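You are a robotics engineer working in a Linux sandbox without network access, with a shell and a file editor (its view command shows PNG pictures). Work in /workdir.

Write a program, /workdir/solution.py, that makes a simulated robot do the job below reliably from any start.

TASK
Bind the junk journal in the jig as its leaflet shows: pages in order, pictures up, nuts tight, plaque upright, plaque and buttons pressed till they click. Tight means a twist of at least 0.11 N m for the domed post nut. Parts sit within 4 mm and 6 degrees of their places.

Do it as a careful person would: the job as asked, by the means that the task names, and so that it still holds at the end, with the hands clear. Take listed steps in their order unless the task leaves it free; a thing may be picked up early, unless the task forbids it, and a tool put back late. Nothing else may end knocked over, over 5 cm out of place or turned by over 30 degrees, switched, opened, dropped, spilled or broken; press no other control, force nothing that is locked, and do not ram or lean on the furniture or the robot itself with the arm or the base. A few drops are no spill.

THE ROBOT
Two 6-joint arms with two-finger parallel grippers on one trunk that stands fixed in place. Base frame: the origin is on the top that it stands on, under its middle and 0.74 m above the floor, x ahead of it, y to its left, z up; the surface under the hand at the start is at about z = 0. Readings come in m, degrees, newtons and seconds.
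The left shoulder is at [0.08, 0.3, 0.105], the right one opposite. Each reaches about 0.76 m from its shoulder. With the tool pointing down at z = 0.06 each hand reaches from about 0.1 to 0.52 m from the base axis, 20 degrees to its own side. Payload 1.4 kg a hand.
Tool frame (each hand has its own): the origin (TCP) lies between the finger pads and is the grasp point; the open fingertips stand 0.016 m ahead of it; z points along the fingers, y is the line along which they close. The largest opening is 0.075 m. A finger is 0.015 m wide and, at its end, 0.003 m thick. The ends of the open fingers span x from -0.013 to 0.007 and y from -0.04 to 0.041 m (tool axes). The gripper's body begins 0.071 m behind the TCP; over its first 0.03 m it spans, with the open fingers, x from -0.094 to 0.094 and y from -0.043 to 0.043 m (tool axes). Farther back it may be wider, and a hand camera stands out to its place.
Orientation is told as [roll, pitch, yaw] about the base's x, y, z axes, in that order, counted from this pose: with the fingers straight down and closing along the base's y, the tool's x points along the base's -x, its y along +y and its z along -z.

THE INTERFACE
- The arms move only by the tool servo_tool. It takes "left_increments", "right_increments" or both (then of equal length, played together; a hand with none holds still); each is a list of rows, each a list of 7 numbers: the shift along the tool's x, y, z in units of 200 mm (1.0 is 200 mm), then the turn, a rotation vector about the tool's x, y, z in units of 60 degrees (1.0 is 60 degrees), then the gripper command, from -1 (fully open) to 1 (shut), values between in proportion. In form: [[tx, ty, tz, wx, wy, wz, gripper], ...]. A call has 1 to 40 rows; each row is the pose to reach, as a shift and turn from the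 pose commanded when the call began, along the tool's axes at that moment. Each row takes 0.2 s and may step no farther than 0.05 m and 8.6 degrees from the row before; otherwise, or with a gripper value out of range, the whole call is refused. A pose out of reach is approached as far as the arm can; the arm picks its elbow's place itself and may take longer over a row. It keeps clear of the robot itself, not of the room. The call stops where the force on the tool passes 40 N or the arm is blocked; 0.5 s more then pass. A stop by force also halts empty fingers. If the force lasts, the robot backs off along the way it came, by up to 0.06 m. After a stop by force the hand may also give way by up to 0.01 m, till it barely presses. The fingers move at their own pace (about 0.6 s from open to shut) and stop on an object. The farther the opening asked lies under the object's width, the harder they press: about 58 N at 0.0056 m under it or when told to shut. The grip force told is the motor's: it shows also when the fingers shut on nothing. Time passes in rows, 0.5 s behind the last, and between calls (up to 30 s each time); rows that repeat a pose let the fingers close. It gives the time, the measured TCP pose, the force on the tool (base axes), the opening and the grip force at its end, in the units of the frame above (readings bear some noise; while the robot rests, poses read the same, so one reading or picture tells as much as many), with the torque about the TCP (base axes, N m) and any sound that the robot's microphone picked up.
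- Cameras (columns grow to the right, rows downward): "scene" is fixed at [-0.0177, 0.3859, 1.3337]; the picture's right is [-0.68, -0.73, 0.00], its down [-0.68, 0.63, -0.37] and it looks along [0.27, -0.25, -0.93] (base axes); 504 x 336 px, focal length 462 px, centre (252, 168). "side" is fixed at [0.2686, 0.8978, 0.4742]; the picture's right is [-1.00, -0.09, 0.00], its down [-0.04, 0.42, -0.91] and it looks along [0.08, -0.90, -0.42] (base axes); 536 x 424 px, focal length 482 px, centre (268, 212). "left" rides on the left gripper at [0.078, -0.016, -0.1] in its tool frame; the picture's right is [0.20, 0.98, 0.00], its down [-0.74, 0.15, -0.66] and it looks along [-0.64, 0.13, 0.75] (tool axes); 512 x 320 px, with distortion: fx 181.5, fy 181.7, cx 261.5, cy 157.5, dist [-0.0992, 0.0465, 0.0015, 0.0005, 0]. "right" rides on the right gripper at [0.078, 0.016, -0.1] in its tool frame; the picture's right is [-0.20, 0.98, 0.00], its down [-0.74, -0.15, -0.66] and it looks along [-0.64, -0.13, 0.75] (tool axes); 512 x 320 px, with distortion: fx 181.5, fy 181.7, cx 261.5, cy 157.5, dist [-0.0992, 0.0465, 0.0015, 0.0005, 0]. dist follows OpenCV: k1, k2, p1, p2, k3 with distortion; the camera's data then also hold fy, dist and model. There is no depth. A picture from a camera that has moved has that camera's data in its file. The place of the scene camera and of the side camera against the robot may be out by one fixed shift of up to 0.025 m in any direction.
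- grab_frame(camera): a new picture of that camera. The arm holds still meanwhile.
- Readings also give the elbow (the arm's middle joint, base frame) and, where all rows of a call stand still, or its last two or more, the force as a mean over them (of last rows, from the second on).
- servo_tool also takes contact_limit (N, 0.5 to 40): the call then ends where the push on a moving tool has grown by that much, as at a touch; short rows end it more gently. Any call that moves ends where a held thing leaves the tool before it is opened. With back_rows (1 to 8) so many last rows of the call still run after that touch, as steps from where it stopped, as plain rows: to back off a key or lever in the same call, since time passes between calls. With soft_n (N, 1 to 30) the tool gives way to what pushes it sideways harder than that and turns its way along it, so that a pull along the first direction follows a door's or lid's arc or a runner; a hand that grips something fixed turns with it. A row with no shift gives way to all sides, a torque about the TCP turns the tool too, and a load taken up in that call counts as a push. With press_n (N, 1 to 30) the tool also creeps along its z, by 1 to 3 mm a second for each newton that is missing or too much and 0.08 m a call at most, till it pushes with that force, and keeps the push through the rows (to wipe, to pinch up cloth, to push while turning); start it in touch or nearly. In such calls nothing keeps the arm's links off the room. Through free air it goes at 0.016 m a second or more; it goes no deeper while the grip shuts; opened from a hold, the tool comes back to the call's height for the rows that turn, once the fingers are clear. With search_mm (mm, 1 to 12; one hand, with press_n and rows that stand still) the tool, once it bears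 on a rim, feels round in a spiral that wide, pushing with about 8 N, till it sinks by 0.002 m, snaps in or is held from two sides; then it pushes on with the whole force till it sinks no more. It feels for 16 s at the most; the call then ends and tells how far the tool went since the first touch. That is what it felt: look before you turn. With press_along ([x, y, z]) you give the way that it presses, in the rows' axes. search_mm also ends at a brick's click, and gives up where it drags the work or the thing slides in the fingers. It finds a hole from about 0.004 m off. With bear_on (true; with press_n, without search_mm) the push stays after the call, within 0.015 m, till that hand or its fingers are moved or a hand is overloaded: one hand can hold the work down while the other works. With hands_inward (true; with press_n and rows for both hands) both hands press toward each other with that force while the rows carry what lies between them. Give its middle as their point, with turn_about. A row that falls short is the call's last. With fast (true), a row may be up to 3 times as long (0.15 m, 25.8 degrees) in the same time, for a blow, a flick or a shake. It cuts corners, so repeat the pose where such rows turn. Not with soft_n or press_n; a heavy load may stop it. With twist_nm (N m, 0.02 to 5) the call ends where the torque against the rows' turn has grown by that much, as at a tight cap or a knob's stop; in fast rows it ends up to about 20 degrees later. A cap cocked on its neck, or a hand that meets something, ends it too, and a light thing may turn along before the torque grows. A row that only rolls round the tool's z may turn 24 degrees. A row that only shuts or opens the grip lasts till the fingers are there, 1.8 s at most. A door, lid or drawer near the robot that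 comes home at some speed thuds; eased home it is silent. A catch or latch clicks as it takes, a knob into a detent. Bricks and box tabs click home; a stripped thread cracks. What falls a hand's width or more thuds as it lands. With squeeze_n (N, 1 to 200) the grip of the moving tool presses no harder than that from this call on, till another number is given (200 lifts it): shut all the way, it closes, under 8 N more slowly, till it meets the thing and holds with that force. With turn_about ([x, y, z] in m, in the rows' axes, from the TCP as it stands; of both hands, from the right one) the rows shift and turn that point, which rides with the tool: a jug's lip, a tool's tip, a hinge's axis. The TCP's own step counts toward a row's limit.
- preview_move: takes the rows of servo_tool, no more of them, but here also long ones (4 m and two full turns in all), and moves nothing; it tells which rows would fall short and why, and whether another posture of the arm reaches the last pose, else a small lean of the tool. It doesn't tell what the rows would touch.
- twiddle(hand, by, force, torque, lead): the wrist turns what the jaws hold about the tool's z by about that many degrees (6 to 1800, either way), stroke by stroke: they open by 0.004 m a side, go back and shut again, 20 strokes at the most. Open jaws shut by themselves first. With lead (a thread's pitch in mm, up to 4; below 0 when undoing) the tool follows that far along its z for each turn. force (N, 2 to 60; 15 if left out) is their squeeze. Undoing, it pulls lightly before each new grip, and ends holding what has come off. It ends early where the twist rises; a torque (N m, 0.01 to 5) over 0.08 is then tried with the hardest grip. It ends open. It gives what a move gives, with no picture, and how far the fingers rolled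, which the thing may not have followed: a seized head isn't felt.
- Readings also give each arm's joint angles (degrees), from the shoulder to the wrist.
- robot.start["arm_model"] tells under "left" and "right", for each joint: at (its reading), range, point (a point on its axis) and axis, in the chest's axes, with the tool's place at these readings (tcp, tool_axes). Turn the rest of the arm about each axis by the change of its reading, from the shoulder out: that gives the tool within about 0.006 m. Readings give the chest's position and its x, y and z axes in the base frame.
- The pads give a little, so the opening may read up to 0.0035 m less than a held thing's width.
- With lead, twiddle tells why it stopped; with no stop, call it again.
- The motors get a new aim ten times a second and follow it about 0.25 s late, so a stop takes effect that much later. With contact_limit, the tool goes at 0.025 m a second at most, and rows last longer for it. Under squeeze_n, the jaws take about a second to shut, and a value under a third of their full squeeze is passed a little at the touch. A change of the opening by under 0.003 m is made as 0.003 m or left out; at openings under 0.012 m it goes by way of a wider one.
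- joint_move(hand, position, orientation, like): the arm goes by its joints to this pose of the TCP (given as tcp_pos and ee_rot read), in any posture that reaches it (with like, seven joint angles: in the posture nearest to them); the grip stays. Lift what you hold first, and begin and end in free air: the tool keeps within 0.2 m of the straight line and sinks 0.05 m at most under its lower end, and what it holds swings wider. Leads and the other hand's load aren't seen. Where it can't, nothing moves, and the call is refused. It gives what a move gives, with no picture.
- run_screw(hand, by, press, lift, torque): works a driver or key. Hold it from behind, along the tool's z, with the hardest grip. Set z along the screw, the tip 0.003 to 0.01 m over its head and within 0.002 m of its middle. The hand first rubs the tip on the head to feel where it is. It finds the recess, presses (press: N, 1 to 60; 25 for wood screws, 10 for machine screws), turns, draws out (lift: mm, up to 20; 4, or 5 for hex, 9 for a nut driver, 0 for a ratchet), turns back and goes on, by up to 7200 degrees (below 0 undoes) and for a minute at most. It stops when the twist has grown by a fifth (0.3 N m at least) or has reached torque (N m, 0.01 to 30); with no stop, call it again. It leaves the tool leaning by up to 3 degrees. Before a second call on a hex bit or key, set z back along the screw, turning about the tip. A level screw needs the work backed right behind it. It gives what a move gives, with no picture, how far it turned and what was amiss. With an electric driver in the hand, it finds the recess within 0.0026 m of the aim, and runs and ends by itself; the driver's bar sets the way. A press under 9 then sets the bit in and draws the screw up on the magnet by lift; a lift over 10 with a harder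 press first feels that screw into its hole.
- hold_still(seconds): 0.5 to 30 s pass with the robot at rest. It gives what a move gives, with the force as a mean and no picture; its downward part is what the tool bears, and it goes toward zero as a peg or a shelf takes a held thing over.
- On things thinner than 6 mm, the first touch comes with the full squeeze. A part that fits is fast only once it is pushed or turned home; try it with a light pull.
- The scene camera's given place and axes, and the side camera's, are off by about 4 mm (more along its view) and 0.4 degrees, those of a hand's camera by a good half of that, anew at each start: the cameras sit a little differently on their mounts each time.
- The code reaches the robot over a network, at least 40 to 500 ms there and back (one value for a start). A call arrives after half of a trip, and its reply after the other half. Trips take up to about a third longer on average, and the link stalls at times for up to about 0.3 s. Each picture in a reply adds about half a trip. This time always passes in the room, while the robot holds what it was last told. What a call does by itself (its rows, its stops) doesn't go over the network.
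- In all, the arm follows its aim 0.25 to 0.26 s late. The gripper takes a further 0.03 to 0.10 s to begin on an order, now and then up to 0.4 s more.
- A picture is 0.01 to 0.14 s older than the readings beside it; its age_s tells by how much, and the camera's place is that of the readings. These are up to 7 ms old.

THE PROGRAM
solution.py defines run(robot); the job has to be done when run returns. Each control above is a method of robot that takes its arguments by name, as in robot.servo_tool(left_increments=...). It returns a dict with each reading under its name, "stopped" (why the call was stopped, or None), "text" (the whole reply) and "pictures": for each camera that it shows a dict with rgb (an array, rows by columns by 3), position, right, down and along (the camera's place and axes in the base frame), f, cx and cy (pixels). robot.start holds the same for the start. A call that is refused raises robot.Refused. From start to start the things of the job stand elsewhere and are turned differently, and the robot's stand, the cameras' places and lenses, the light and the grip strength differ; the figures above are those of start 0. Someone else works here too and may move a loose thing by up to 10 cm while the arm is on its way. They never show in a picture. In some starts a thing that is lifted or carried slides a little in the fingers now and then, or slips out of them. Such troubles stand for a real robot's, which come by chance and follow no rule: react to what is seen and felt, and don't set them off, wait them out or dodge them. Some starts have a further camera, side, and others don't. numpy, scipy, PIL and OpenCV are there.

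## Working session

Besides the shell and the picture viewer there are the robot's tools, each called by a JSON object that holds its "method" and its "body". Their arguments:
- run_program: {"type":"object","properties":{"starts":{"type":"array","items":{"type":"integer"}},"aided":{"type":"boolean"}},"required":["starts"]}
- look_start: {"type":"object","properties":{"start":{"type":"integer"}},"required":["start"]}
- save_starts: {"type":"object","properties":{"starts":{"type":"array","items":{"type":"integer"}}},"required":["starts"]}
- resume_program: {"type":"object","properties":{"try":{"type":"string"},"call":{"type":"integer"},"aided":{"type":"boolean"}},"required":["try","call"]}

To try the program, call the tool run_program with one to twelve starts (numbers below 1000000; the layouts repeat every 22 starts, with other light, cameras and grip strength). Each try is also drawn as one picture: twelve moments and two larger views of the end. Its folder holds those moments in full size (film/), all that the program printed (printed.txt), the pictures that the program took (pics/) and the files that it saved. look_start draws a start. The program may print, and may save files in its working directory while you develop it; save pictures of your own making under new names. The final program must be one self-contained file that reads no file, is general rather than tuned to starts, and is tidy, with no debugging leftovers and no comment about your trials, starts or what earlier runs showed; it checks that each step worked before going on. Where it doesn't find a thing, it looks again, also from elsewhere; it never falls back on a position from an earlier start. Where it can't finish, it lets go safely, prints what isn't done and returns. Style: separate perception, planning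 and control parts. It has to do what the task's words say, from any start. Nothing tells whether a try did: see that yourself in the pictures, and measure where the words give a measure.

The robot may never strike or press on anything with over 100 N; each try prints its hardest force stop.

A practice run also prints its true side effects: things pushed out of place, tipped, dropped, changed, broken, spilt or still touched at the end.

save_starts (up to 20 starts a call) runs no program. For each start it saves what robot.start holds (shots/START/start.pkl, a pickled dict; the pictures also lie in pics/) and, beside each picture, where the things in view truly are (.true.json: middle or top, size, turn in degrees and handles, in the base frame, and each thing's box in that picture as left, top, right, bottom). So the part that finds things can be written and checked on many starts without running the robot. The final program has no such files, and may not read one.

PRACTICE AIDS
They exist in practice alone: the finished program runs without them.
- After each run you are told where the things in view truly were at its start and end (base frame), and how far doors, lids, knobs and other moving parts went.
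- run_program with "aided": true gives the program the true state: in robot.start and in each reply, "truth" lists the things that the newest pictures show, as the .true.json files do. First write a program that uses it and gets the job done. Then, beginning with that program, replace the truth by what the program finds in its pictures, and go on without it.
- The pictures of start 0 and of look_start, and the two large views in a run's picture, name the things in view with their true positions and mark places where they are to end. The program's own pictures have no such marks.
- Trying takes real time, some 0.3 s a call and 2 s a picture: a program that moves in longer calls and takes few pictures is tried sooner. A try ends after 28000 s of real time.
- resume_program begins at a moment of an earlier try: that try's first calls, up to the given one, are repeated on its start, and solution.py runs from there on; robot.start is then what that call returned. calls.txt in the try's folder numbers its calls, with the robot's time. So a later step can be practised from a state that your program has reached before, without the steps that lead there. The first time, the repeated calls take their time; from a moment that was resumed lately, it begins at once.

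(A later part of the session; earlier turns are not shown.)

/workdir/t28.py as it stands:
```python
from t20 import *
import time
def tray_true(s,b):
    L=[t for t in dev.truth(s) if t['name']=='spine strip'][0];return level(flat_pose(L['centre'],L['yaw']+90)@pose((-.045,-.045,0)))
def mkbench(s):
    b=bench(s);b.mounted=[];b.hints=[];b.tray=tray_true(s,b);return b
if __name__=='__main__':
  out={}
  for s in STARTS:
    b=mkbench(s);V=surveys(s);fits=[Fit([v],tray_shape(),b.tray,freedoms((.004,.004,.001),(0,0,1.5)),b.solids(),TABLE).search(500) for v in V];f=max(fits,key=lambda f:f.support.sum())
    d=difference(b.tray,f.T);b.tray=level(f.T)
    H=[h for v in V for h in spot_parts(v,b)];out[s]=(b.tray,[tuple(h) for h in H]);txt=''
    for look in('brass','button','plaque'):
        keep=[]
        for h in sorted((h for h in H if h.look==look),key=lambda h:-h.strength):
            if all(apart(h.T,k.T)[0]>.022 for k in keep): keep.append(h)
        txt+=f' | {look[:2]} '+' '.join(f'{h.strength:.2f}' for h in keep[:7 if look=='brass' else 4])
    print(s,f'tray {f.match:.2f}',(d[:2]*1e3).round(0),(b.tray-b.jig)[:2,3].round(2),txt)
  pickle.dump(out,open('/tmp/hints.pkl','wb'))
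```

```bash
cd /workdir && cat src/c_things.py src/c_things_small.py
```

```text
# =============================================================================
# Perception: the things of the job
# =============================================================================

TABLE, WOOD, DARK_WOOD, BRASS = (185, 175, 158), (185, 130, 80), (80, 55, 45), (150, 110, 45)
LEDGER, CARD, MAROON, GOLD = (190, 175, 130), (215, 205, 190), (60, 22, 28), (200, 160, 80)
GOOD_MATCH = 0.3

JIG_SIZE = np.array([0.1628, 0.1226, 0.04])
COVER_SIZE = np.array([0.142, 0.102, 0.004])
PAGE_SIZE = np.array([0.136, 0.096, 0.001])
LINING, POST_TOP, POST_DIAMETER = 0.044, 0.071, 0.0045
POSTS = np.array([[-0.04, 0.038, 0.0], [0.04, 0.038, 0.0]])
STUDS = np.array([[0.028, -0.01, 0.0], [-0.008, -0.01, 0.0], [-0.04, -0.01, 0.0]])

SHEETS = {"ledger": LEDGER, "green": (30, 95, 55), "yellow": (200, 170, 45), "blue": (50, 70, 110),
          "purple": (75, 40, 125), "pink": (205, 140, 160), "red": (135, 25, 30), "cover": (75, 24, 34)}
LEAFLET_ORDER = ["blue", "ledger", "red", "green", "ledger", "pink", "ledger", "yellow", "purple", "ledger", "cover"]
SLOTS = ["ledger"] * 4 + ["green", "yellow", "blue", "purple", "pink", "red", "cover"]
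SLOT_PITCH, SLOT_RISE, LEAN = 0.0254, 0.004, 6.0
RACK_SIZE = np.array([0.286, 0.116, 0.045])


def sheet_size(name):
    return COVER_SIZE if name == "cover" else PAGE_SIZE


def sheet_holes(name):
    return POSTS if name == "cover" else POSTS - 0.002 * Y


def sheet_solid(name, T=np.eye(4), shade=1.0):
    """A page or the front cover: x runs to its top, y to its holes, z out of its picture."""
    kind, back = (Block, SHEETS[name]) if name == "cover" else (Card, LEDGER if name == "ledger" else CARD)
    return kind(T[:3, 3], sheet_size(name), shade * np.array(back), tuple(shade * c for c in SHEETS[name]), T[:3, :3])


def sheet_shape(name):
    """A sheet with its holes and the border that is printed on it."""
    size = sheet_size(name)
    face = size[2] / 2 * Z
    shape = [sheet_solid(name)] + [Round(hole + side * face, 0.0057, 2e-5, UNKNOWN) for hole in sheet_holes(name) for side in (-1, 1)]
    if name in ("green", "blue", "purple", "red"):
        shape.append(Frame(face, (size - 0.0054) * [1, 1, 0], UNKNOWN))
    if name == "blue":
        shape.append(Block(face, (*(size[:2] - 0.0125), 1e-5), CARD))
    return shape


def sheet_corners(name):
    return np.array(list(itertools.product((-1, 0, 1), (-1, 1), (0,)))) * sheet_size(name) / 2


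def stack_top(laid):
    return LINING + sum(sheet_size(name)[2] for name in laid)


def jig_shape(laid=()):
    """The jig with the back cover, its posts, and the sheets that lie on it."""
    fences = [((0, 0.0554), (0.12, 0.0086)), ((0, -0.0554), (0.12, 0.0086)),
              ((0.0754, 0), (0.0086, 0.08)), ((-0.0754, 0), (0.0086, 0.08))]
    top = stack_top(laid)
    shape = [Block((0, 0, JIG_SIZE[2] / 2), JIG_SIZE, WOOD), Block((0, 0, LINING - 0.002), COVER_SIZE, MAROON, LEDGER)]
    shape += [Block((*at, 0.042), (*size, 0.004), DARK_WOOD) for at, size in fences]
    shape += [post_solid(post, top) for post in POSTS]
    if laid:
        name, size = laid[-1], (*sheet_size(laid[-1])[:2], top - LINING)
        middle = (0, (POSTS - sheet_holes(name))[0, 1], (top + LINING) / 2)
        shape.append(Block(middle, size, LEDGER, SHEETS[name], edges=name == "cover"))
    if "cover" in laid:
        shape += [Block((0, -0.0111, top), (0.121, 0.0652, 1e-4), GOLD), Block((0, 0.0239, top), (0.123, 0.0048, 2e-4), CARD)]
        shape += [stud_solid(stud, top) for stud in STUDS]
    return shape


def post_solid(post, top):
    return Round(post + (POST_TOP + top) / 2 * Z, POST_DIAMETER, POST_TOP - top, BRASS)


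def stud_solid(stud, top):
    return Round(stud + (top + 0.0004) * Z, 0.0093, 0.0005, (85, 62, 25))


def slot_pose(slot, lean=LEAN):
    """Where a sheet stands in the rack's frame."""
    foot = pose(((slot - 5) * SLOT_PITCH, 0, 0.006 + slot * SLOT_RISE), turn(Y, lean - 90))
    return foot @ pose(X * sheet_size(SLOTS[slot])[0] / 2)


def upright_in(slot):
    """Where a sheet stands free of both walls of its slot."""
    return pose(0.001 * X) @ slot_pose(slot, 0.0)


def rack_shape(leans):
    """The rack with the sheets that are left in it; `leans` maps their slots to their lean."""
    wedge = Wedge((0, 0, RACK_SIZE[2] / 2), RACK_SIZE, SLOT_RISE / SLOT_PITCH, (85, 52, 38))
    return [wedge] + [sheet_solid(SLOTS[slot], slot_pose(slot, lean), 0.7) for slot, lean in leans.items()]


def find_on_table(view, shape, area, yaws, pixels):
    """The best fit of a shape that stands somewhere in the area, or None."""
    loose = freedoms((0.008, 0.008, 0.003), (0, 0, 3))
    fits = [Fit([view], shape, T, loose, behind=TABLE).search(300) for T in scan(view, shape, area, yaws, TABLE, pixels)]
    return max(fits, key=lambda fit: fit.support.sum(), default=None)


def level(T, height=0.0):
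    """The pose set level at that height."""
    return flat_pose((T[0, 3], T[1, 3], height), yaw_of(T))


def locate_jig(view, bench, shift=0.003, degrees=0.7, around=()):
    """Fits the jig, given the doubt about the camera's pose."""
    loose = camera_freedoms(view, bench.jig, shift, degrees)
    fit = Fit([view], jig_shape(bench.laid), bench.jig, loose, [*bench.solids()[1:], *around], TABLE)
    return fit.search(3000 if shift > 0.005 else 700)


def locate_rack(view, bench, shift=0.002):
    """Fits the rack, given the doubt about its place."""
    loose = np.vstack([freedoms((shift, shift, 0), (0, 0, 250 * shift)), camera_freedoms(view, bench.rack, 0.002, 0.5)])
    return Fit([view], rack_shape(bench.leans), bench.rack, loose, bench.solids()[:1], TABLE).search(1000)


def search_rack(view, bench):
    """The best fit of the rack at or round its last place, and how its sheets lean in that fit."""
    found = [(locate_rack(view, bench, 0.008), bench.leans)]
    if found[0][0].match < GOOD_MATCH + 0.1:
        area, yaws = [(middle - 0.11, middle + 0.11) for middle in bench.rack[:2, 3]], yaw_of(bench.rack) + np.arange(-30, 31, 5)
        for lean in (LEAN, -LEAN):
            leans = dict.fromkeys(bench.leans, lean)
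            found.append((find_on_table(view, rack_shape(leans), area, yaws, 10), leans))
    return max((each for each in found if each[0]), key=lambda each: each[0].support.sum())


def locate_in_rack(view, bench, rack, slot):
    """Fits one sheet, which may lean either way in its slot, given the rack's pose as this view shows it."""
    name, rest = SLOTS[slot], {k: lean for k, lean in bench.leans.items() if k != slot}
    loose = freedoms((0.0005, 0.0015, 0.001), (0, 4, 0), pivot=-X * sheet_size(name)[0] / 2)
    return Fit([view], [sheet_solid(name, shade=0.7)], rack @ slot_pose(slot, bench.leans[slot]), loose,
               [(rack, rack_shape(rest))]).search(500)


def locate_held(view, name, guess, pinch, slip, doubt, around=()):
    """Fits a sheet held at `pinch` (its own frame), which may have slid by `slip`; the hand's place is in `doubt`."""
    loose = freedoms((slip, slip, doubt), (400 * doubt, 400 * doubt, 700 * slip), pivot=pinch)
    return Fit([view], sheet_shape(name), guess, loose, around).search(1500 if slip > 0.002 else 600)
# =============================================================================
# Perception: the small parts, and all that is known of the bench
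# =============================================================================

SEARCH_AREA = np.array([[-0.26, 0.215], [-0.22, 0.345]])
TRAY_SIZE = np.array([0.24, 0.15, 0.008])
CLAMP_SIZE = np.array([0.21, 0.022, 0.004])
TRAY_SEATS = [("strip", (0.045, 0.045, 0.016)), ("washer", (0.085, -0.035, 0.017)), ("washer", (0.04, -0.035, 0.017))]
PART_SIZES = {"strip": (0.142, 0.022, 0.004), "washer": (0.018, 0.018, 0.002), "nut": (0.02, 0.02, 0.0175),
              "button": (0.02, 0.02, 0.007), "plaque": (0.024, 0.052, 0.008)}
LOOKS = {"strip": "strip", "washer": "brass", "nut": "brass", "button": "button", "plaque": "plaque"}
PART_MATCH = 0.17
PART_COUNTS = {"strip": 1, "brass": 4, "button": 2, "plaque": 1}

# How dark the plaque's face is, by the millimetre, as it looks when upright.
GREETINGS = np.array([[float(c) for c in row] for row in """
10000000000000000000000000000000000000000000011
10000000000000000000000000000000000000000000011
10000112110000000000000000111000000000000000011
10001234321000000000000111232100000000000000001
10012354432110000000111233343100100111111100001
10013553332222222222222576443222221233222211001
10014642123555555545655797664466643566656531001
10014653235677888789875786676688966888878741001
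10013665556655798679864686676788866889878842001
10012478755543576456643565565666654799766631001
10001368633321233223322233333333322477533211001
10001466421110111111110111111111111465211100001
10001243210000000000000000000000001232100000001
10000111100000000000000000000000000111000000001
10000000000000000000000000000000000000000000001
10000000000000000000000000000000000000000000001
11000000000000000000000000000000000000000001111
""".split()], np.float32)[::-1, ::-1]


class Part(NamedTuple):
    """A small part and the pose of the middle of its underside."""
    kind: str
    T: np.ndarray


class Hint(NamedTuple):
    """Something on the table that looks like a part: what it looks like, how much so, and how good the view was."""
    look: str
    strength: float
    T: np.ndarray
    quality: float


def part_shape(kind):
    size = PART_SIZES[kind]
    middle = size[2] / 2 * Z
    if kind == "strip":
        return [Block(middle, size, (80, 55, 48))] + [Round((x, 0, size[2]), 0.0057, 2e-5, UNKNOWN) for x in POSTS[:, 0]]
    if kind == "washer":
        return [Round(middle, size[0], size[2], (150, 120, 50), by_hue=True), Round(2 * middle, 0.0058, 2e-5, UNKNOWN)]
    if kind == "nut":
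        return [Round(z * Z, diameter, height, (160, 115, 45), by_hue=True)
                for z, diameter, height in ((0.009, 0.02, 0.009), (0.00225, 0.013, 0.0045), (0.0148, 0.0085, 0.0026))]
    if kind == "button":
        return [Round(middle, size[0], size[2], (25, 100, 105), by_hue=True)]
    return [Block(middle, size, (75, 45, 35), (215, 205, 185))]


def part_middle(part):
    return apply(part.T, PART_SIZES[part.kind][2] / 2 * Z)


def tilt_of(T):
    """Degrees by which the z axis is off the vertical."""
    return float(np.degrees(np.arccos(np.clip(T[2, 2], -1, 1))))


def tray_shape():
    return [Block(TRAY_SIZE[2] / 2 * Z, TRAY_SIZE, (205, 145, 85), by_hue=True)]


class Bench:
    """What is known of the things on the table."""

    def __init__(self, jig):
        self.jig, self.rack, self.tray = jig, None, None
        self.leans = dict.fromkeys(range(len(SLOTS)), LEAN)
        self.laid, self.mounted, self.hints = [], [], []

    def sheet_in(self, slot):
        return self.rack @ slot_pose(slot, self.leans[slot])

    def solids(self):
        """Poses and shapes of the jig, the rack and the parts on the journal."""
        rack = [] if self.rack is None else [(self.rack, rack_shape(self.leans))]
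        return [(self.jig, jig_shape(self.laid)), *rack, *((part.T, part_shape(part.kind)) for part in self.mounted)]

    def ground(self, points):
        """Height of what lies flat under the points: the table, the tray, the jig's clamps, or the journal in the jig."""
        def over(T, size):
            return (np.abs(apply(inverse(T), points)[..., :2]) < np.array(size[:2]) / 2).all(-1)

        low = [TRAY_SIZE[2] * over(self.tray, TRAY_SIZE), CLAMP_SIZE[2] * over(self.jig, CLAMP_SIZE)]
        high = [LINING * over(self.jig, JIG_SIZE), stack_top(self.laid) * over(self.jig, COVER_SIZE)]
        high += [(T[2, 3] + PART_SIZES[kind][2]) * over(T, PART_SIZES[kind]) for kind, T in self.mounted if kind == "strip"]
        return np.maximum(np.max(low, 0), np.max(high, 0) * (points[..., 2] > JIG_SIZE[2] - 0.005))

    def forget(self, look, point, radius=0.013):
        self.hints = [hint for hint in self.hints if hint.look != look or norm((hint.T[:3, 3] - point)[:2]) > radius]

    def expect(self, part):
        """Notes that a part is known to lie there."""
        self.forget(LOOKS[part.kind], part_middle(part))
        self.hints.append(Hint(LOOKS[part.kind], 5.0, level(pose(part_middle(part), part.T[:3, :3]), part.T[2, 3] + 0.008), 9.0))

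    def take_in(self, view):
        """Takes over the hints of a view, wherever it shows the table about as well as the earlier views did."""
        round_about = 0.011 * np.array([X, Y, -X, -Y]) + 0.003 * Z
        self.hints = [hint for hint in self.hints if view_quality(view, self, hint.T[:3, 3] + round_about).min() < 0.7 * hint.quality]
        self.hints += [new for new in spot_parts(view, self)
                       if all(old.look != new.look or norm((old.T - new.T)[:2, 3]) > 0.013 for old in self.hints)]

    def tray_parts(self):
        return [Part(kind, self.tray @ pose(seat)) for kind, seat in TRAY_SEATS]

    def likely_hints(self):
        """The strongest hints, as many of each look as there are parts still to be mounted."""
        left = Counter(PART_COUNTS) - Counter(LOOKS[part.kind] for part in self.mounted)
        ranked = sorted((hint for hint in self.hints if hint.strength > 1.3), key=lambda hint: -hint.strength)
        return [hint for look, count in left.items() for hint in [hint for hint in ranked if hint.look == look][:count]]


def find_bench(view):
    """The bench as a picture of the whole scene shows it, or None if the jig or the rack isn't seen well."""
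    jig = find_on_table(view, jig_shape(), ((0.15, 0.45), (-0.36, 0.24)), [0], 3)
    note("scene jig", jig.T[:3, 3], jig.match)  #DBG
    if jig is None or jig.match < GOOD_MATCH - 0.03:
        return None
    x, y = jig.T[:2, 3]
    bench = Bench(flat_pose((x, y, 0), 0))
    rack = find_on_table(view, rack_shape(bench.leans), ((x - 0.1, x + 0.19), (y - 0.3, y - 0.16)), range(-30, 31, 6), 6)
    show(rack, "scene_rack", rack.T[:3, 3] * 1e3, yaw_of(rack.T))  #DBG
    if rack is None or rack.match < GOOD_MATCH - 0.03:
        return None
    bench.rack = level(rack.T)
    return bench


def blobs(measure, valid, points, step, threshold):
    """Places where a measure stands out from its surroundings over the size of a small part, and by how many thresholds."""
    weight = valid.astype(np.float32)
    centre, surround = (cv2.GaussianBlur(measure * weight, (0, 0), s / step) / (cv2.GaussianBlur(weight, (0, 0), s / step) + 0.02)
                        for s in (0.004, 0.016))
    rise = (centre - surround) * valid / threshold
    peaks = (rise == ndimage.maximum_filter(rise, int(0.02 / step))) & (rise > 1)
    return [(strength, pose(point)) for strength, point in zip(rise[peaks], points[peaks])]


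def lettering(light, valid, points, step):
    """Poses at which the brightness of a plan looks roughly like the plaque's word."""
    size = int(0.052 / step) | 1
    light = cv2.GaussianBlur(light, (0, 0), 0.0008 / step) - cv2.GaussianBlur(light, (0, 0), 0.012 / step)
    best, yaws = np.zeros_like(light), np.zeros_like(light)
    for yaw in range(0, 360, 8):
        M = cv2.getRotationMatrix2D(np.array(GREETINGS.shape[::-1]) / 2 - 0.5, yaw, 0.001 / step)
        M[:, 2] += size // 2 + 0.5 - np.array(GREETINGS.shape[::-1]) / 2
        inside = np.float32(cv2.warpAffine(np.ones_like(GREETINGS), M, (size, size)) > 0.99)
        word = -cv2.warpAffine(GREETINGS, M, (size, size))
        word = (word - word[inside > 0].mean()) * inside
        mean, square = (cv2.filter2D(image, -1, inside / inside.sum()) for image in (light, light ** 2))
        score = cv2.filter2D(light, -1, word / norm(word)) / np.sqrt((np.abs(square - mean ** 2) + 0.001) * inside.sum())
        yaws[score > best] = yaw
        best = np.maximum(best, score)
    best *= ndimage.minimum_filter(valid, int(0.016 / step))
    peaks = (best == ndimage.maximum_filter(best, int(0.04 / step))) & (best > 0.6)
    return [flat_pose(point, yaw) for point, yaw in zip(points[peaks], yaws[peaks])]


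def word_match(view, face):
    """How well the plaque's word is seen on the x-y plane of `face`, leaving out all that a plain stripe would show too."""
    def detail(image):
        image = image - image.mean(-1, keepdims=True)
        return image - image.mean(-2, keepdims=True)

    light = cv2.GaussianBlur(tones(view.plan(face, (0.0101, 0.0261), 0.001)[0])[..., 0], (0, 0), 0.7)
    seen, word = detail(np.lib.stride_tricks.sliding_window_view(light, GREETINGS.shape)), -detail(GREETINGS)
    return float(((seen * word).sum((-1, -2)) / norm(word) / np.sqrt((seen ** 2 + 1e-4).sum((-1, -2)))).max())


def read_plaque(view, face):
    """How well the word is seen, in thresholds, and the pose of the face turned so that the word reads right."""
    match, face = max(((word_match(view, face @ flat_pose((0, 0, 0), yaw)), face @ flat_pose((0, 0, 0), yaw)) for yaw in (0, 180)),
                      key=lambda found: found[0])
    return match / 0.6, face


def view_quality(view, bench, points):
    """How well the view shows these points near the table: 0 if hidden, 1 from 0.3 m straight above."""
    clear = cast(view.eye, points.reshape(-1, 3), bench.solids(), UNKNOWN)[1].reshape(points.shape[:-1]) > 1.0
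    distance = np.linalg.norm(points - view.eye, axis=-1)
    return (clear & view.shows(points)) * 0.3 * (view.eye[2] - points[..., 2]) ** 2 / distance ** 3


def spot_parts(view, bench, on_journal=False, step=0.0015):
    """Hints of brass, of buttons and of the plaque on the table round the jig, or else on the journal."""
    base, area = (stack_top(bench.laid), np.outer(JIG_SIZE[:2], (-0.5, 0.5))) if on_journal else (0.0, SEARCH_AREA)
    image, _, points = view.plan(bench.jig @ pose((*area.mean(1), base + 0.01)), np.ptp(area, axis=1) / 2, step)
    valid = view_quality(view, bench, points) > 0.3
    if not valid.any():
        return []
    light, warmth, green = np.moveaxis(tones(image), -1, 0)
    found = {"brass": blobs((green - 0.05 * warmth) * (warmth > 0), valid, points, step, 0.06),
             "button": blobs(green - warmth, valid, points, step, 0.35),
             "plaque": [read_plaque(view, face) for face in lettering(light, valid, points, step)]}
    if on_journal:
        found["brass"] += blobs(-light, valid, points, step, 0.15)
    hints = []
    for look, places in found.items():
        for strength, T in (place for place in places if place[0] > 1):
            ray = view.eye - T[:3, 3]
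            raised = shifted(T, ray / ray[2] * (bench.ground(T[:3, 3]) - base))
            hints.append(Hint(look, strength, raised, float(view_quality(view, bench, T[None, :3, 3])[0])))
    return hints


def spot_strip(view, bench, near):
    """Hints of the strip on the table round a point."""
    fit = find_on_table(view, part_shape("strip"), [(middle - 0.14, middle + 0.14) for middle in near[:2]], range(0, 180, 6), 6)
    return [Hint("strip", 1 + fit.match, level(fit.T, 0.008), 9.0)] if fit and fit.match > PART_MATCH else []


def resting(bench, kind, T):
    """The pose in which a part rests upright with its middle over T, or leans on an edge there."""
    size, foot = np.array(PART_SIZES[kind]), np.array(list(itertools.product(np.linspace(-1, 1, 9), repeat=2)))
    if size[0] == size[1]:
        foot = foot[np.linalg.norm(foot, axis=1) <= 1]
    foot = np.c_[foot * (0.005 if kind == "nut" else size[:2] / 2 - 0.0015), np.zeros(len(foot))]
    heights = bench.ground(apply(level(T, T[2, 3]), foot))
    if kind == "nut" or np.ptp(heights) == 0:
        return level(T, heights.max())
    height, *slope = linprog([1, 0, 0], -np.c_[np.ones(len(foot)), foot[:, :2]], -heights, bounds=[(0, 1), (-1, 1), (-1, 1)]).x
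    R = rotation(np.cross(Z, [-slope[0], -slope[1], 1]) * np.sinc(np.arctan(norm(slope)) / np.pi) ** -1 / norm([*slope, 1]))
    return level(T, height + size[2] / 2) @ pose(R=R) @ pose(-size[2] / 2 * Z)


def stances(bench, kind, T):
    """The poses that a part may have if its middle is over T."""
    for seat in bench.tray_parts():
        if seat.kind == kind and norm((seat.T - T)[:2, 3]) < 0.008:
            return [level(T, seat.T[2, 3])]
    upright = resting(bench, kind, T)
    if kind != "nut":
        return [upright]
    lying = [flat_pose(0.01 * Z, yaw) @ pose(R=turn(Y, 90)) @ pose(-0.009 * Z) for yaw in range(0, 360, 30)]
    return [upright] + [level(T, float(bench.ground(T[:3, 3]))) @ side for side in lying]


def surroundings(bench):
    return [*bench.solids(), (bench.tray, tray_shape())]


def refit_part(view, bench, part, shift, rise, tilt, yaw, tries=300):
    """Fits a lying part, given the doubts about its place, its height, its tilt and its yaw."""
    middle = PART_SIZES[part.kind][2] / 2 * Z
    yaw = 0 if PART_SIZES[part.kind][0] == PART_SIZES[part.kind][1] and tilt_of(part.T) < 1 else yaw
    loose = freedoms((shift, shift, rise), (tilt, tilt, yaw), part.T[:3, :3].T, middle)
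    return Fit([view], part_shape(part.kind), part.T, loose, surroundings(bench), TABLE).search(tries, pixels=2.5)


def find_tray(view, bench):
    x, y = bench.jig[:2, 3]
    return find_on_table(view, tray_shape(), ((x - 0.15, x + 0.15), (y + 0.13, y + 0.28)), range(-42, 55, 6), 8)


def has_hole(view, washer):
    """Whether the middle of a round brass part is darker and less yellow than its rim, as it is on a washer."""
    face = washer @ pose(PART_SIZES["washer"][2] * Z)
    image, _, points = view.plan(face, (0.008, 0.008), 0.0005)
    radius = np.linalg.norm(points - face[:3, 3], axis=-1)
    light, _, green = tones(image)[radius < 0.002].mean(0) - np.median(tones(image)[np.abs(radius - 0.0065) < 0.001], axis=0)
    return light < 0 and green < -0.065


def knurl_evidence(view, nut):
    """Above 0 where the stripes that a nut shows when it lies on its side run along the axis of this pose."""
    middle = part_middle(Part("nut", nut))
    facing = unit(view.eye - middle)
    across = unit(np.cross(nut[:3, 2], facing))
    image, _, points = view.plan(pose(middle, np.stack([across, np.cross(facing, across), facing], 1)), (0.008, 0.008), 0.0005)
    a, b = (slope[np.linalg.norm(points - middle, axis=-1) < 0.007] for slope in np.gradient(tones(image)[..., 0]))
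    weight = 1 / (np.hypot(a, b) + 0.02)
    return float(weight @ (a * a - b * b) / (weight @ (a * a + b * b) + 1e-9)) - 0.33


def locate_lying(view, bench, kind, T):
    """The best fit of a part of that kind whose middle is near T."""
    fits = []
    for stance in stances(bench, kind, T):
        leans = kind != "nut" and (tilt_of(stance) > 1 or stance[2, 3] > LINING)
        fits.append(refit_part(view, bench, Part(kind, stance), 0.003, 0.002 if leans else 0.0005, 6 * leans, 8))
    return max(fits, key=lambda fit: fit.match + (0.25 * knurl_evidence(view, fit.T) if tilt_of(fit.T) > 70 else 0))


def identify(view, bench, kind, T):
    """The part of that kind which the view shows near T, or None."""
    fit = locate_lying(view, bench, kind, T)
    show(fit, "lying_" + kind, round(tilt_of(fit.T)), fit.T[:3, 3] * 1e3)  #DBG
    part = Part(kind, fit.T)
    if fit.match < PART_MATCH:
        return None
    if LOOKS[kind] == "brass":
        washer = fit if kind == "washer" else locate_lying(view, bench, "washer", T)
        return part if (washer.match > PART_MATCH and has_hole(view, washer.T)) == (kind == "washer") else None
    if kind == "plaque":
        face = pose(PART_SIZES[kind][2] * Z)
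        strength, top = read_plaque(view, part.T @ face)
        return Part(kind, top @ inverse(face)) if strength > 1.2 else None
    return part


def find_on_journal(view, bench, kind):
    """A part of that kind which has fallen on the journal, or None."""
    fixed = np.array([*apply(bench.jig, POSTS), *(part.T[:3, 3] for part in bench.mounted if part.kind != "strip")])
    hints = [hint for hint in spot_parts(view, bench, on_journal=True)
             if hint.look == LOOKS[kind] and np.linalg.norm((fixed - hint.T[:3, 3])[:, :2], axis=1).min() > 0.011]
    fits = [locate_lying(view, bench, kind, hint.T) for hint in hints]
    for fit in fits: show(fit, "stray_" + kind, round(tilt_of(fit.T)), (fit.T - bench.jig)[:3, 3] * 1e3)  #DBG
    best = int(np.argmax([fit.match for fit in fits] + [PART_MATCH + 0.08]))
    return identify(view, bench, kind, hints[best].T) if best < len(fits) else None


def is_home(view, bench, part):
    """Whether the view shows the part on its seat."""
    jig = locate_jig(view, bench, around=[(part.T, part_shape(part.kind))])
    if jig.match > GOOD_MATCH - 0.08:
        view.T = bench.jig @ inverse(jig.T) @ view.T
    fit = refit_part(view, bench, part, 0.001, 0.0007, 0, 1.5)
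    show(fit, "home_" + part.kind)  #DBG
    return fit.match > PART_MATCH - 0.02


def locate_in_hand(view, bench, part, tool, slip=0.0015):
    """Fits a held part, which may lie otherwise between the pads than thought, or have slid."""
    middle = PART_SIZES[part.kind][2] / 2 * Z
    loose = freedoms((slip + 0.0005, 0.0015, slip / 2), (0.5, 1200 * slip, 0 if part.kind in ("nut", "washer", "button") else 0.7),
                     part.T[:3, :3].T @ tool[:3, :3], middle)
    return Fit([view], part_shape(part.kind), part.T, loose, surroundings(bench)).search(600, pixels=2.5)
```

```bash
cd /workdir && grep -n "FOOT_PLATE\|def pressing\|SNAPPING" src/*.py | cut -c1-150; export OPENBLAS_NUM_THREADS=1; (python t32.py 10 11 > /tmp/t32a.txt 2>&1 &  python t53.py > /tmp/t53.txt 2>&1; wait); cat /tmp/t32a.txt; cut -c1-330 /tmp/t53.txt
```

```text
src/a_geometry.py:171:def pressing(hand, rest, point, force):
src/d_planning.py:22:FOOT_PLATE = (0.016, 0.088, 0.047)
src/d_planning.py:78:        self.plate = Box(model.foot @ pose(arm_base(model.hand) * [1, 1, 0] + 0.003 * X), FOOT_PLATE)
src/e_plans_small.py:7:SNAPPING = ("button", "plaque")
src/e_plans_small.py:176:    if kind in SNAPPING and merits.max() > 0:
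src/i_parts.py:232:        snaps = self.kind in SNAPPING
10 s:l-3(0.7) w:l-3(0.7) w:l-3(0.6) n:l3(0.7) n:l3(0.5) p:l2a0L8(0.9) b:l2a0L-7(0.7) b:l2(0.6) 19s
11 s:l-3(0.8) w:l-3(0.7) w:l-3(0.7) n:l3(0.7) n:l3(0.6) p:[t16 l lean-7 z2>t0 z0 [-0.11 -0.11]]l2a0L8(0.9) b:l2a0L-7(0.7) b:l2(0.7) 24s
[l z[-0.47  0.   -0.88] tip[ 3.7 -0.  13.7] w0.02>t90 [0.26 0.42]][l z[ 0.61 -0.36 -0.71] tip[ 4.2 -0.   4.5] w0.02>t15 [0.24 0.46]][l z[ 0.  0. -1.] tip[0.  0.  2.8] w0.02 FINAL] 9.488465309143066
[drag l z[-0.44 -0.18 -0.88] [ 0.01 -0.05]][l z[-0.26 -0.02 -0.97] tip[4.1 1.1 8.8] w0.02>t90 [0.31 0.44]][l z[ 0.69 -0.13 -0.71] tip[ 4.2 -0.   4.5] w0.02>t20 [0.3  0.44]][l z[ 0.  0. -1.] tip[0.  0.  2.8] w0.02 FINAL] 23.66675305366516
0 plaque [0.119 0.286] [drag l z[-0.44 -0.18 -0.88] [ 0.01 -0.03]][drag r z[-0.4   0.56 -0.73] [0.03 0.04]][l z[-0.05 -0.25 -0.97] tip[ 0.  14.6  2.6] w0.024 FINAL]
0 plaque [0.14  0.303] [l z[-0.09  0.24 -0.97] tip[ 0.  14.6  2.6] w0.024 FINAL]
6 button [ 0.343 -0.38 ] [r z[ 0.  0. -1.] tip[0.  0.  1.5] w0.02 FINAL]
10 button [0.119 0.348] [drag l z[-0.44 -0.18 -0.88] [0.01 0.03]][l z[-0.11  0.06 -0.99] tip[ 0.2 -0.1  1.5] w0.02 FINAL]
18 button [ 0.46  -0.052] [drag l z[-0.03 -0.35 -0.94] [-0.02  0.04]][r z[ 0.48 -0.13 -0.87] tip[ 0.2 -0.3  4.2] w0.02 FINAL]
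20 button [0.392 0.001] [l z[ 0.  0. -1.] tip[0.  0.  1.5] w0.02 FINAL]
3 button [0.144 0.315] [drag r z[-0.07  0.79 -0.61] [0.03 0.04]][l z[-0.11 -0.34 -0.93] tip[0.1 0.  3.1] w0.02 FINAL]
3 plaque [0.403 0.475] [drag l z[-0.02  0.56 -0.83] [-0.05  0.  ]][drag l z[ 0.02  0.22 -0.97] [-0.05  0.  ]][drag l z[ 0.16  0.72 -0.67] [-0.03 -0.01]][l z[ 0.  0. -1.] tip[  0.  -15.    1.5] w0.024 FINAL]
7 button [ 0.201 -0.214] [r z[ 0.  0. -1.] tip[0.  0.  1.5] w0.02 FINAL]
7 button [ 0.137 -0.256] [drag l z[ 0.   -0.76 -0.65] [ 0.03 -0.01]][r z[-0.   -0.12 -0.99] tip[ 0.2 -0.1  1.5] w0.02 FINAL]
7 button [ 0.128 -0.323] [drag r z[-0.34  0.24 -0.91] [-0.01 -0.03]]NODRAG
9 plaque [0.138 0.323] [drag r z[-0.07  0.79 -0.61] [0.01 0.05]][l z[-0.26 -0.39 -0.88] tip[  0.  -15.5   4.9] w0.024>t0 [0.2  0.44]][l z[ 0.  0. -1.] tip[0.  0.  1.5] w0.024 FINAL]
15 plaque [ 0.141 -0.313] [drag l z[-0.37 -0.64 -0.67] [ 0.01 -0.05]][r z[-0.4   0.25 -0.88] tip[ 0.  -2.5  4.9] w0.024 FINAL]
17 nut [0.12  0.355] NODRAG
17 nut [0.116 0.338] NODRAG
21 button [0.217 0.175] [l z[ 0.  0. -1.] tip[0.  0.  1.5] w0.02 FINAL]
```

```bash
cd /workdir && cat src/b_vision.py
```

```text
# =============================================================================
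# Perception: pictures, shapes, and fitting a shape to its edges
# =============================================================================

UNKNOWN = (np.nan, np.nan, np.nan)


def tones(rgb):
    """Log brightness, warmth and greenness of colours; shadows change only the first."""
    r, g, b = np.moveaxis(np.log(np.asarray(rgb, np.float32) + 12), -1, 0)
    return np.stack([(r + g + b) / 3, r - b, 1.5 * (g - (r + b) / 2)], -1)


def sample(image, uv):
    """Bilinear samples of an image at pixel positions (..., 2)."""
    flat = np.asarray(uv, np.float32).reshape(-1, 2)
    count = len(flat)
    grid = np.resize(flat, (count // 512 + 1, 512, 2))
    out = cv2.remap(image, grid, None, cv2.INTER_LINEAR, borderMode=cv2.BORDER_REPLICATE)
    return out.reshape((-1,) + image.shape[2:])[:count].reshape(np.shape(uv)[:-1] + image.shape[2:])


def told_pose(picture):
    axes = np.stack([picture["right"], picture["down"], picture["along"]], 1)
    return pose(picture["position"], Rotation.from_matrix(axes).as_matrix())


class View:
    """One picture, its lens, the camera's pose T, and how far off the robot's own parts hide things in it."""

    def __init__(self, picture, T, robot_balls):
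        self.rgb = np.ascontiguousarray(picture["rgb"], np.float32)
        self.tones = tones(cv2.GaussianBlur(self.rgb, (0, 0), 0.6))
        self.f = np.array([picture["f"], picture.get("fy", picture["f"])], float)
        self.centre = np.array([picture["cx"], picture["cy"]], float)
        self.lens = np.array(picture.get("dist", np.zeros(5)), float)
        self.size = np.array(self.rgb.shape[1::-1])
        self.T = T
        u, v = np.meshgrid(*(np.arange(1, n + 2, 3) for n in self.size))
        along = self.rays(np.stack([u, v], -1)) @ (robot_balls[:, :3] - self.eye).T
        inside = robot_balls[:, 3] ** 2 - ((robot_balls[:, :3] - self.eye) ** 2).sum(1) + along ** 2
        entry = along - np.sqrt(np.maximum(inside, 0))
        self.robot_depth = np.where((inside > 0) & (entry > 0.012), entry, 9.0).min(1).reshape(u.shape)

    @property
    def eye(self):
        return self.T[:3, 3]

    def project(self, points):
        d = (np.asarray(points, float) - self.eye) @ self.T[:3, :3]
        depth = np.maximum(d[..., 2], 1e-3)
        x, y = np.clip(d[..., 0] / depth, -3, 3), np.clip(d[..., 1] / depth, -3, 3)
        k1, k2, p1, p2, k3 = self.lens
        r2 = x * x + y * y
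        gain = 1 + r2 * (k1 + r2 * (k2 + r2 * k3))
        return np.stack([x * gain + 2 * p1 * x * y + p2 * (r2 + 2 * x * x),
                         y * gain + p1 * (r2 + 2 * y * y) + 2 * p2 * x * y], -1) * self.f + self.centre

    def rays(self, uv):
        K = np.array([[self.f[0], 0, self.centre[0]], [0, self.f[1], self.centre[1]], [0, 0, 1]])
        xy = cv2.undistortPointsIter(np.asarray(uv, float).reshape(-1, 1, 2), K, self.lens, None, None,
                                     (cv2.TERM_CRITERIA_COUNT, 20, 0))[:, 0]
        return unit(np.c_[xy, np.ones(len(xy))] @ self.T[:3, :3].T)

    def on_level(self, uv, height):
        rays = self.rays(uv)
        return self.eye + rays * ((height - self.eye[2]) / rays[:, 2])[:, None]

    def open_at(self, uv, distance, border=3):
        """Whether something that far off would be seen at these pixels."""
        cell = np.clip(uv, 0, self.size - 1).astype(int) // 3
        within = ((uv >= border) & (uv <= self.size - 1 - border)).all(-1)
        return within & (self.robot_depth[cell[..., 1], cell[..., 0]] > distance + 0.004)

    def shows(self, points, border=3):
        return self.open_at(self.project(points), np.linalg.norm(points - self.eye, axis=-1), border)

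    def plan(self, T, half, step):
        """The picture as seen square on to the x-y plane of T: rows along x, columns along y."""
        x, y = (np.arange(-round(h / step), round(h / step) + 1) * step for h in half)
        points = apply(T, np.stack(np.broadcast_arrays(x[:, None], y[None], 0.0), -1))
        return sample(self.rgb, self.project(points)), self.shows(points, 1), points


class Block:
    """A box of one colour; `top` is that of its +z face. Edges that are found `by_hue` ignore shadows and gloss."""

    rim = False

    def __init__(self, centre, size, colour, top=None, R=None, edges=True, by_hue=False):
        self.T, self.half = pose(centre, R), np.asarray(size, float) / 2
        self.tones, self.edges, self.by_hue = tones([colour, top or colour]), edges, by_hue

    def outline(self, eye, spacing):
        points, tangents = [], []
        for a in range(3):
            count = int(2 * self.half[a] / spacing)
            b, c = (a + 1) % 3, (a + 2) % 3
            for sb in (-1, 1):
                for sc in (-1, 1):
                    if count and (sb * eye[b] > self.half[b] or sc * eye[c] > self.half[c]):
                        p = np.zeros((count, 3))
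                        p[:, a] = ((np.arange(count) + 0.5) / count * 2 - 1) * self.half[a]
                        p[:, b], p[:, c] = sb * self.half[b], sc * self.half[c]
                        points.append(p)
                        tangents.append(np.tile(np.eye(3)[a], (count, 1)))
        return points, tangents

    def hit(self, eye, rays):
        """Where rays from the eye enter, in ray lengths, and whether that is on the top."""
        with np.errstate(divide="ignore", invalid="ignore"):
            a, b = (-self.half - eye) / rays, (self.half - eye) / rays
        near, far = np.minimum(a, b), np.maximum(a, b)
        entry = near.max(1)
        return np.where((entry < far.min(1)) & (entry > 0), entry, np.inf), (near[:, 2] >= entry) & (eye[2] > 0)


class Card(Block):
    """A thin sheet whose cut edge is a light line."""

    rim = True

    def outline(self, eye, spacing):
        points, tangents = [], []
        for a in (0, 1):
            count = int(2 * self.half[a] / spacing) + 1
            for side in (-1, 1):
                p = np.zeros((count, 3))
                p[:, a] = ((np.arange(count) + 0.5) / count * 2 - 1) * self.half[a]
                p[:, 1 - a] = side * self.half[1 - a]
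                p[:, 2] = 0 if side * eye[1 - a] > self.half[1 - a] else np.sign(eye[2]) * self.half[2]
                points.append(p)
                tangents.append(np.tile(np.eye(3)[a], (count, 1)))
        return points, tangents


class Frame(Card):
    """A light line that is printed round a rectangle."""

    def hit(self, eye, rays):
        return np.full(len(rays), np.inf), np.zeros(len(rays), bool)

    def outline(self, eye, spacing):
        return super().outline(eye, spacing) if eye[2] > 0 else ([], [])


class Wedge(Block):
    """A box whose top rises along x by `slope`; `size` gives its height in the middle."""

    def __init__(self, centre, size, slope, colour):
        super().__init__(centre, size, colour)
        self.slope = slope

    def outline(self, eye, spacing):
        points, tangents = super().outline(eye - Z * self.slope * eye[0], spacing)
        for p, t in zip(points, tangents):
            share = (p[:, 2] / self.half[2] + 1) / 2
            p[:, 2] += share * self.slope * p[:, 0]
            t[:, 2] += share * self.slope * t[:, 0]
        return points, tangents

    def hit(self, eye, rays):
        shear = np.eye(3) - self.slope * np.outer(Z, X)
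        deep = Block((0, 0, 0), 2 * self.half + Z, UNKNOWN)
        entry, top = deep.hit(shear @ eye + Z / 2, rays @ shear.T)
        above = eye[2] + np.where(np.isfinite(entry), entry, 0) * rays[:, 2] > -self.half[2]
        return np.where(above, entry, np.inf), top


class Round(Block):
    """An upright cylinder."""

    def __init__(self, centre, diameter, height, colour, by_hue=False):
        super().__init__(centre, (diameter, diameter, height), colour, by_hue=by_hue)

    def outline(self, eye, spacing):
        r, h = self.half[0], self.half[2]
        a = np.linspace(0, 2 * np.pi, max(12, int(2 * np.pi * r / spacing)), endpoint=False)
        ring = np.stack([np.cos(a), np.sin(a), 0 * a], 1)
        levels = (-h, h) if h > 3e-4 else (h,)
        points, tangents = [r * ring + z * Z for z in levels], [np.cross(Z, ring)] * len(levels)
        count, reach = int(2 * h / spacing), np.hypot(eye[0], eye[1])
        if count and reach > 2 * r:
            for side in (-1, 1):
                b = np.arctan2(eye[1], eye[0]) + side * np.arccos(r / reach)
                z = ((np.arange(count) + 0.5) / count * 2 - 1) * h
                points.append(r * np.array([np.cos(b), np.sin(b), 0]) + z[:, None] * Z)
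                tangents.append(np.tile(Z, (count, 1)))
        return points, tangents

    def hit(self, eye, rays):
        a, b = (rays[:, :2] ** 2).sum(1), rays[:, :2] @ eye[:2]
        with np.errstate(divide="ignore", invalid="ignore"):
            root = np.sqrt(b * b - a * (eye[:2] @ eye[:2] - self.half[0] ** 2))
            low, high = (-self.half[2] - eye[2]) / rays[:, 2], (self.half[2] - eye[2]) / rays[:, 2]
            cap = np.minimum(low, high)
            entry, leave = np.maximum((-b - root) / a, cap), np.minimum((-b + root) / a, np.maximum(low, high))
        return np.where((entry < leave) & (entry > 0), entry, np.inf), (cap >= entry) & (eye[2] > 0)


def cast(eye, points, things, behind):
    """Tones met by the rays from the eye through the points, and how far along; things are (pose, solids)."""
    reach, seen = np.full(len(points), np.inf), np.tile(tones(behind), (len(points), 1))
    for T, solids in things:
        for solid in solids:
            into = inverse(T @ solid.T)
            t, top = solid.hit(apply(into, eye), (points - eye) @ into[:3, :3].T)
            nearer = t < reach
            reach[nearer], seen[nearer] = t[nearer], solid.tones[top[nearer].astype(int)]
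    return seen, reach


class Edges:
    """The edges of a shape that one view should show, with the change of tone expected across each."""

    def __init__(self, view, shape, T, around=(), behind=UNKNOWN, pixels=3.0, hidden_too=False):
        spacing = pixels * norm(T[:3, 3] - view.eye) / view.f[0]
        points, tangents, owner, rim = [np.zeros((0, 3))], [np.zeros((0, 3))], [], []
        for n, solid in enumerate(shape):
            if solid.edges:
                for p, t in zip(*solid.outline(apply(inverse(T @ solid.T), view.eye), spacing)):
                    points.append(apply(solid.T, p))
                    tangents.append(t @ solid.T[:3, :3].T)
                    owner += [n] * len(p)
                    rim += [solid.rim and p[0, 2] == 0] * len(p)
        local, rim = np.vstack(points), np.array(rim, bool)
        points, tangents = apply(T, local), np.vstack(tangents) @ T[:3, :3].T
        rays = points - view.eye
        distance = np.linalg.norm(rays, axis=1)
        across = unit(np.cross(tangents, rays) + 1e-12) * distance[:, None] / view.f[0]
        side = np.where(rim, 1.5, 0.7)[:, None] * across
        seen, reach = cast(view.eye, np.vstack([points - side, points + side, points]), [(T, shape), *around], behind)
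        (before, after, _), reach = np.split(seen, 3), np.split(reach, 3)[2]
        by_hue = np.array([shape[n].by_hue for n in owner], bool)
        weights = np.where(by_hue[:, None], [0, 1, 2], 1).astype(np.float32)
        change = (after - before) * weights
        plain = (np.abs(change).max(1) < 0.02) | (np.isnan(before[:, 0]) & np.isnan(after[:, 0]))
        keep = (reach > np.where(rim, 0.98, 0.996)) & (rim | ~plain) & (hidden_too | view.shows(points))
        uv = view.project(points)
        along = unit(view.project(points + 1e-4 * tangents) - uv + 1e-12)
        normal = np.stack([-along[:, 1], along[:, 0]], 1)
        normal *= np.sign(((view.project(points + across) - uv) * normal).sum(1, keepdims=True))
        self.view, self.local, self.normal, self.rim = view, local[keep], normal[keep], rim[keep]
        self.change = np.where(plain[:, None], 0, change)[keep].astype(np.float32)
        self.by_hue, self.weights, self.distance = by_hue[keep], weights[keep], distance[keep]

    def __len__(self):
        return len(self.local)

    def likeness(self, change):
        """How well measured changes of tone (points, trials, 3) suit the expected ones: 0 to about 1."""
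        expected, change = self.change[:, None], change * self.weights[:, None]
        size = np.sqrt((change ** 2).sum(-1)) + 1e-6
        wanted = np.sqrt((expected ** 2).sum(-1)) + 1e-6
        cosine = np.maximum((change * expected).sum(-1) / (size * wanted), 0)
        known = cosine ** 2 * size / (size + np.minimum(0.25 * wanted, 0.2))
        return np.where(np.isnan(wanted), 0.8 * size / (size + 0.12), known)

    def rim_likeness(self, before, middle, after):
        """The same for a light line, from the brightness on it and on its two sides."""
        rise = np.maximum(middle - np.maximum(before, after), 0) * self.rim[:, None]
        return rise / (rise + 0.07)

    def scores(self, uv, image, width):
        """Likeness at pixel positions (points, trials, 2); hidden ones count as middling."""
        step = width * self.normal[:, None]
        like = self.likeness(sample(image, uv + step) - sample(image, uv - step))
        if self.rim.any():
            like = np.maximum(like, self.rim_likeness(*(sample(image, uv + k * step)[..., 0] for k in (-1.5, 0, 1.5))))
        return np.where(self.view.open_at(uv, self.distance[:, None], 0), like, 0.15)

    def measure(self, uv, reach):
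        """Offset along the normal to the best edge within reach, and its likeness."""
        t = np.arange(-reach - 2.5, reach + 2.51, 0.5)
        along = self.normal[:, ::-1] * [1, -1]
        line = uv[:, None] + t[:, None] * self.normal[:, None]
        colours = sum(sample(self.view.rgb, line + k * along[:, None]) for k in (-1, 0, 1)) / 3
        shade, t, before, after = tones(colours), t[4:-4], colours[:, 2:-6], colours[:, 6:-2]
        contrast = np.where(self.by_hue[:, None, None], np.cross(before, after), after - before)
        step = best_peak(t, np.linalg.norm(contrast, axis=-1), self.likeness(shade[:, 6:-2] - shade[:, 2:-6]))
        light = shade[..., 0]
        line = best_peak(t, colours[:, 4:-4].sum(-1), self.rim_likeness(light[:, :-8], light[:, 4:-4], light[:, 8:]))
        return np.where(line[1] > 0.6 * step[1], [line[0], np.maximum(line[1], step[1])], step)


def best_peak(t, strength, likeness):
    """Per row: place and likeness of the peak of strength that suits best, near ones preferred."""
    peak = (strength[:, 1:-1] >= strength[:, :-2]) & (strength[:, 1:-1] >= strength[:, 2:])
    best = 1 + np.argmax(likeness[:, 1:-1] * peak * np.exp(-0.5 * (t[1:-1] / t[-1]) ** 2), axis=1)
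    rows = np.arange(len(strength))
    a, b, c = (strength[rows, best + k] for k in (-1, 0, 1))
    fine = np.clip((a - c) / np.minimum(2 * (a - 2 * b + c), -1e-6), -0.5, 0.5)
    return t[best] + 0.5 * fine, likeness[rows, best] * peak[rows, best - 1]


def freedoms(shift, degrees, axes=None, pivot=(0, 0, 0)):
    """Expected errors of a pose, as rows of shift and turn: along and about `axes`, turning about `pivot`."""
    axes = np.eye(3) if axes is None else axes
    shifts = [np.r_[s * a, 0, 0, 0] for s, a in zip(np.broadcast_to(shift, 3), axes.T) if s]
    spins = [np.radians(d) * np.r_[np.cross(pivot, a), a] for d, a in zip(np.broadcast_to(degrees, 3), axes.T) if d]
    return np.array(shifts + spins).reshape(-1, 6)


def camera_freedoms(view, T, shift, degrees):
    """The same for an object at T, as they come from a doubt about the camera's pose."""
    return freedoms(shift, degrees, pivot=apply(inverse(T), view.eye))


class Fit:
    """Fits the pose of a shape to one or more views. `loose` holds the expected errors of the guess."""

    def __init__(self, views, shape, guess, loose, around=(), behind=UNKNOWN):
        self.views, self.shape, self.guess, self.loose = views, shape, guess, loose
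        self.around, self.behind = around, behind
        self.x = np.zeros(len(loose))
        self.edges, self.likeness, self.offsets = [], np.zeros(0), np.zeros(0)
        self.information = np.zeros((len(loose), len(loose)))

    @property
    def T(self):
        return self.guess @ nudge(self.x @ self.loose)

    def find_edges(self, pixels):
        found = [Edges(view, self.shape, self.T, self.around, self.behind, pixels) for view in self.views]
        self.edges = [edges for edges in found if len(edges)]

    def pixels(self, edges):
        """Pixel positions of the edge points and their derivatives (points, 2, freedoms)."""
        T = self.T
        moves = self.loose[:, None, :3] + np.cross(self.loose[:, None, 3:], edges.local)
        uv = edges.view.project(apply(T, edges.local))
        return uv, np.moveaxis(edges.view.project(apply(T, edges.local + 0.01 * moves)) - uv, 0, -1) / 0.01

    def search(self, tries=1500, keep=6, pixels=6.0):
        """Looks widely for the pose, from blurred to sharp, and then refines it."""
        self.find_edges(pixels)
        if not self.edges:
            return self
        rng = np.random.default_rng(0)
        linear = [self.pixels(edges) for edges in self.edges]
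        slopes = np.vstack([np.einsum("nik,ni->nk", J, e.normal) for (_, J), e in zip(linear, self.edges)])
        stiffness = slopes.T @ slopes / len(slopes)
        seeds, spread = self.x[None], np.eye(len(self.x))
        for width in (4.0, 3.0, 2.0, 1.4, 1.0):
            if width > 1.5 and np.trace(stiffness) < width ** 2:
                continue
            trials = seeds[np.arange(tries) % len(seeds)]
            trials[len(seeds):] += rng.normal(size=(tries - len(seeds), len(self.x))) @ spread.T
            score = sum(e.scores((uv[..., None] + J @ (trials - self.x).T).transpose(0, 2, 1).astype(np.float32),
                                 cv2.GaussianBlur(e.view.tones, (0, 0), 0.4 * width), width).sum(0)
                        for (uv, J), e in zip(linear, self.edges)) / len(slopes) - 0.003 * (trials ** 2).sum(1)
            order, seeds = np.argsort(-score)[:200], []
            for x in trials[order]:
                if len(seeds) < keep and all((x - s) @ stiffness @ (x - s) > width ** 2 for s in seeds):
                    seeds.append(x)
            seeds, tries = np.array(seeds), max(tries * 2 // 3, 400)
            spread = np.linalg.cholesky(np.linalg.inv(2 * np.eye(len(self.x)) + stiffness * len(self.x) / width ** 2))
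        results = []
        for x in seeds[:3]:
            self.x = x.copy()
            self.refine((2.5, 1.5), pixels)
            results.append((self.match - 0.003 * self.x @ self.x, self.x))
        self.x = max(results, key=lambda result: result[0])[1]
        return self.refine((1.5, 1.5))

    def refine(self, reaches=(4, 3, 2, 1.5, 1.5), pixels=3.0):
        """Draws the shape onto the nearest suitable edges."""
        for n, reach in enumerate(reaches):
            if n % 3 == 0:
                self.find_edges(pixels)
            if not self.edges:
                self.likeness = self.offsets = np.zeros(0)
                return self
            parts = []
            for edges in self.edges:
                uv, J = self.pixels(edges)
                parts.append((np.einsum("nik,ni->nk", J, edges.normal), *edges.measure(uv, reach)))
            slopes, offsets, self.likeness = (np.concatenate(part) for part in zip(*parts))
            step = np.zeros(len(self.x))
            for scale in (0.6 * reach, 0.4 * reach, 0.3 * reach, 0.3 * reach):
                weight = pixels / 3 * self.likeness ** 2 / (1 + ((offsets - slopes @ step) / scale) ** 2) ** 2
                self.information = slopes.T @ (weight[:, None] * slopes)
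                step = np.linalg.solve(self.information + np.eye(len(step)), slopes.T @ (weight * offsets) - self.x)
            self.x, self.offsets = self.x + step, offsets - slopes @ step
        return self

    @property
    def support(self):
        """Per edge point: how well the picture bears it out."""
        return self.likeness * np.exp(-0.5 * (self.offsets / 0.7) ** 2)

    @property
    def match(self):
        return float(self.support.sum() / (len(self.offsets) + 3))


def scan(view, shape, area, yaws, behind, pixels, count=4):
    """The likeliest places of a shape that stands on the table within area ((x0, x1), (y0, y1))."""
    tile, found = 0.15, []
    image = cv2.GaussianBlur(view.tones, (0, 0), 1.0)
    for x, y, yaw in itertools.product(*(np.arange(low + tile / 2, high + tile / 2, tile) for low, high in area), yaws):
        T = flat_pose((x, y, 0), yaw)
        if (T[:3, 3] - view.eye) @ view.T[:3, 2] < 0.1 or np.abs(view.project(T[:3, 3]) / view.size - 0.5).max() > 0.7:
            continue
        edges = Edges(view, shape, T, behind=behind, pixels=pixels, hidden_too=True)
        steps = np.arange(-tile / 2, tile / 2, max(2.2 * norm(T[:3, 3] - view.eye) / view.f[0], 0.005))
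        shifts = np.array([(a, b, 0) for a in steps for b in steps])
        score = edges.scores(view.project(apply(T, edges.local)[:, None] + shifts), image, 2.0).mean(0)
        found += [(score[k], shifted(T, shifts[k])) for k in np.argsort(-score)[:3]]
    places = []
    for _, T in sorted(found, key=lambda item: -item[0]):
        if len(places) < count and all(apart(T, seen)[0] > 0.018 for seen in places):
            places.append(T)
    return places
```

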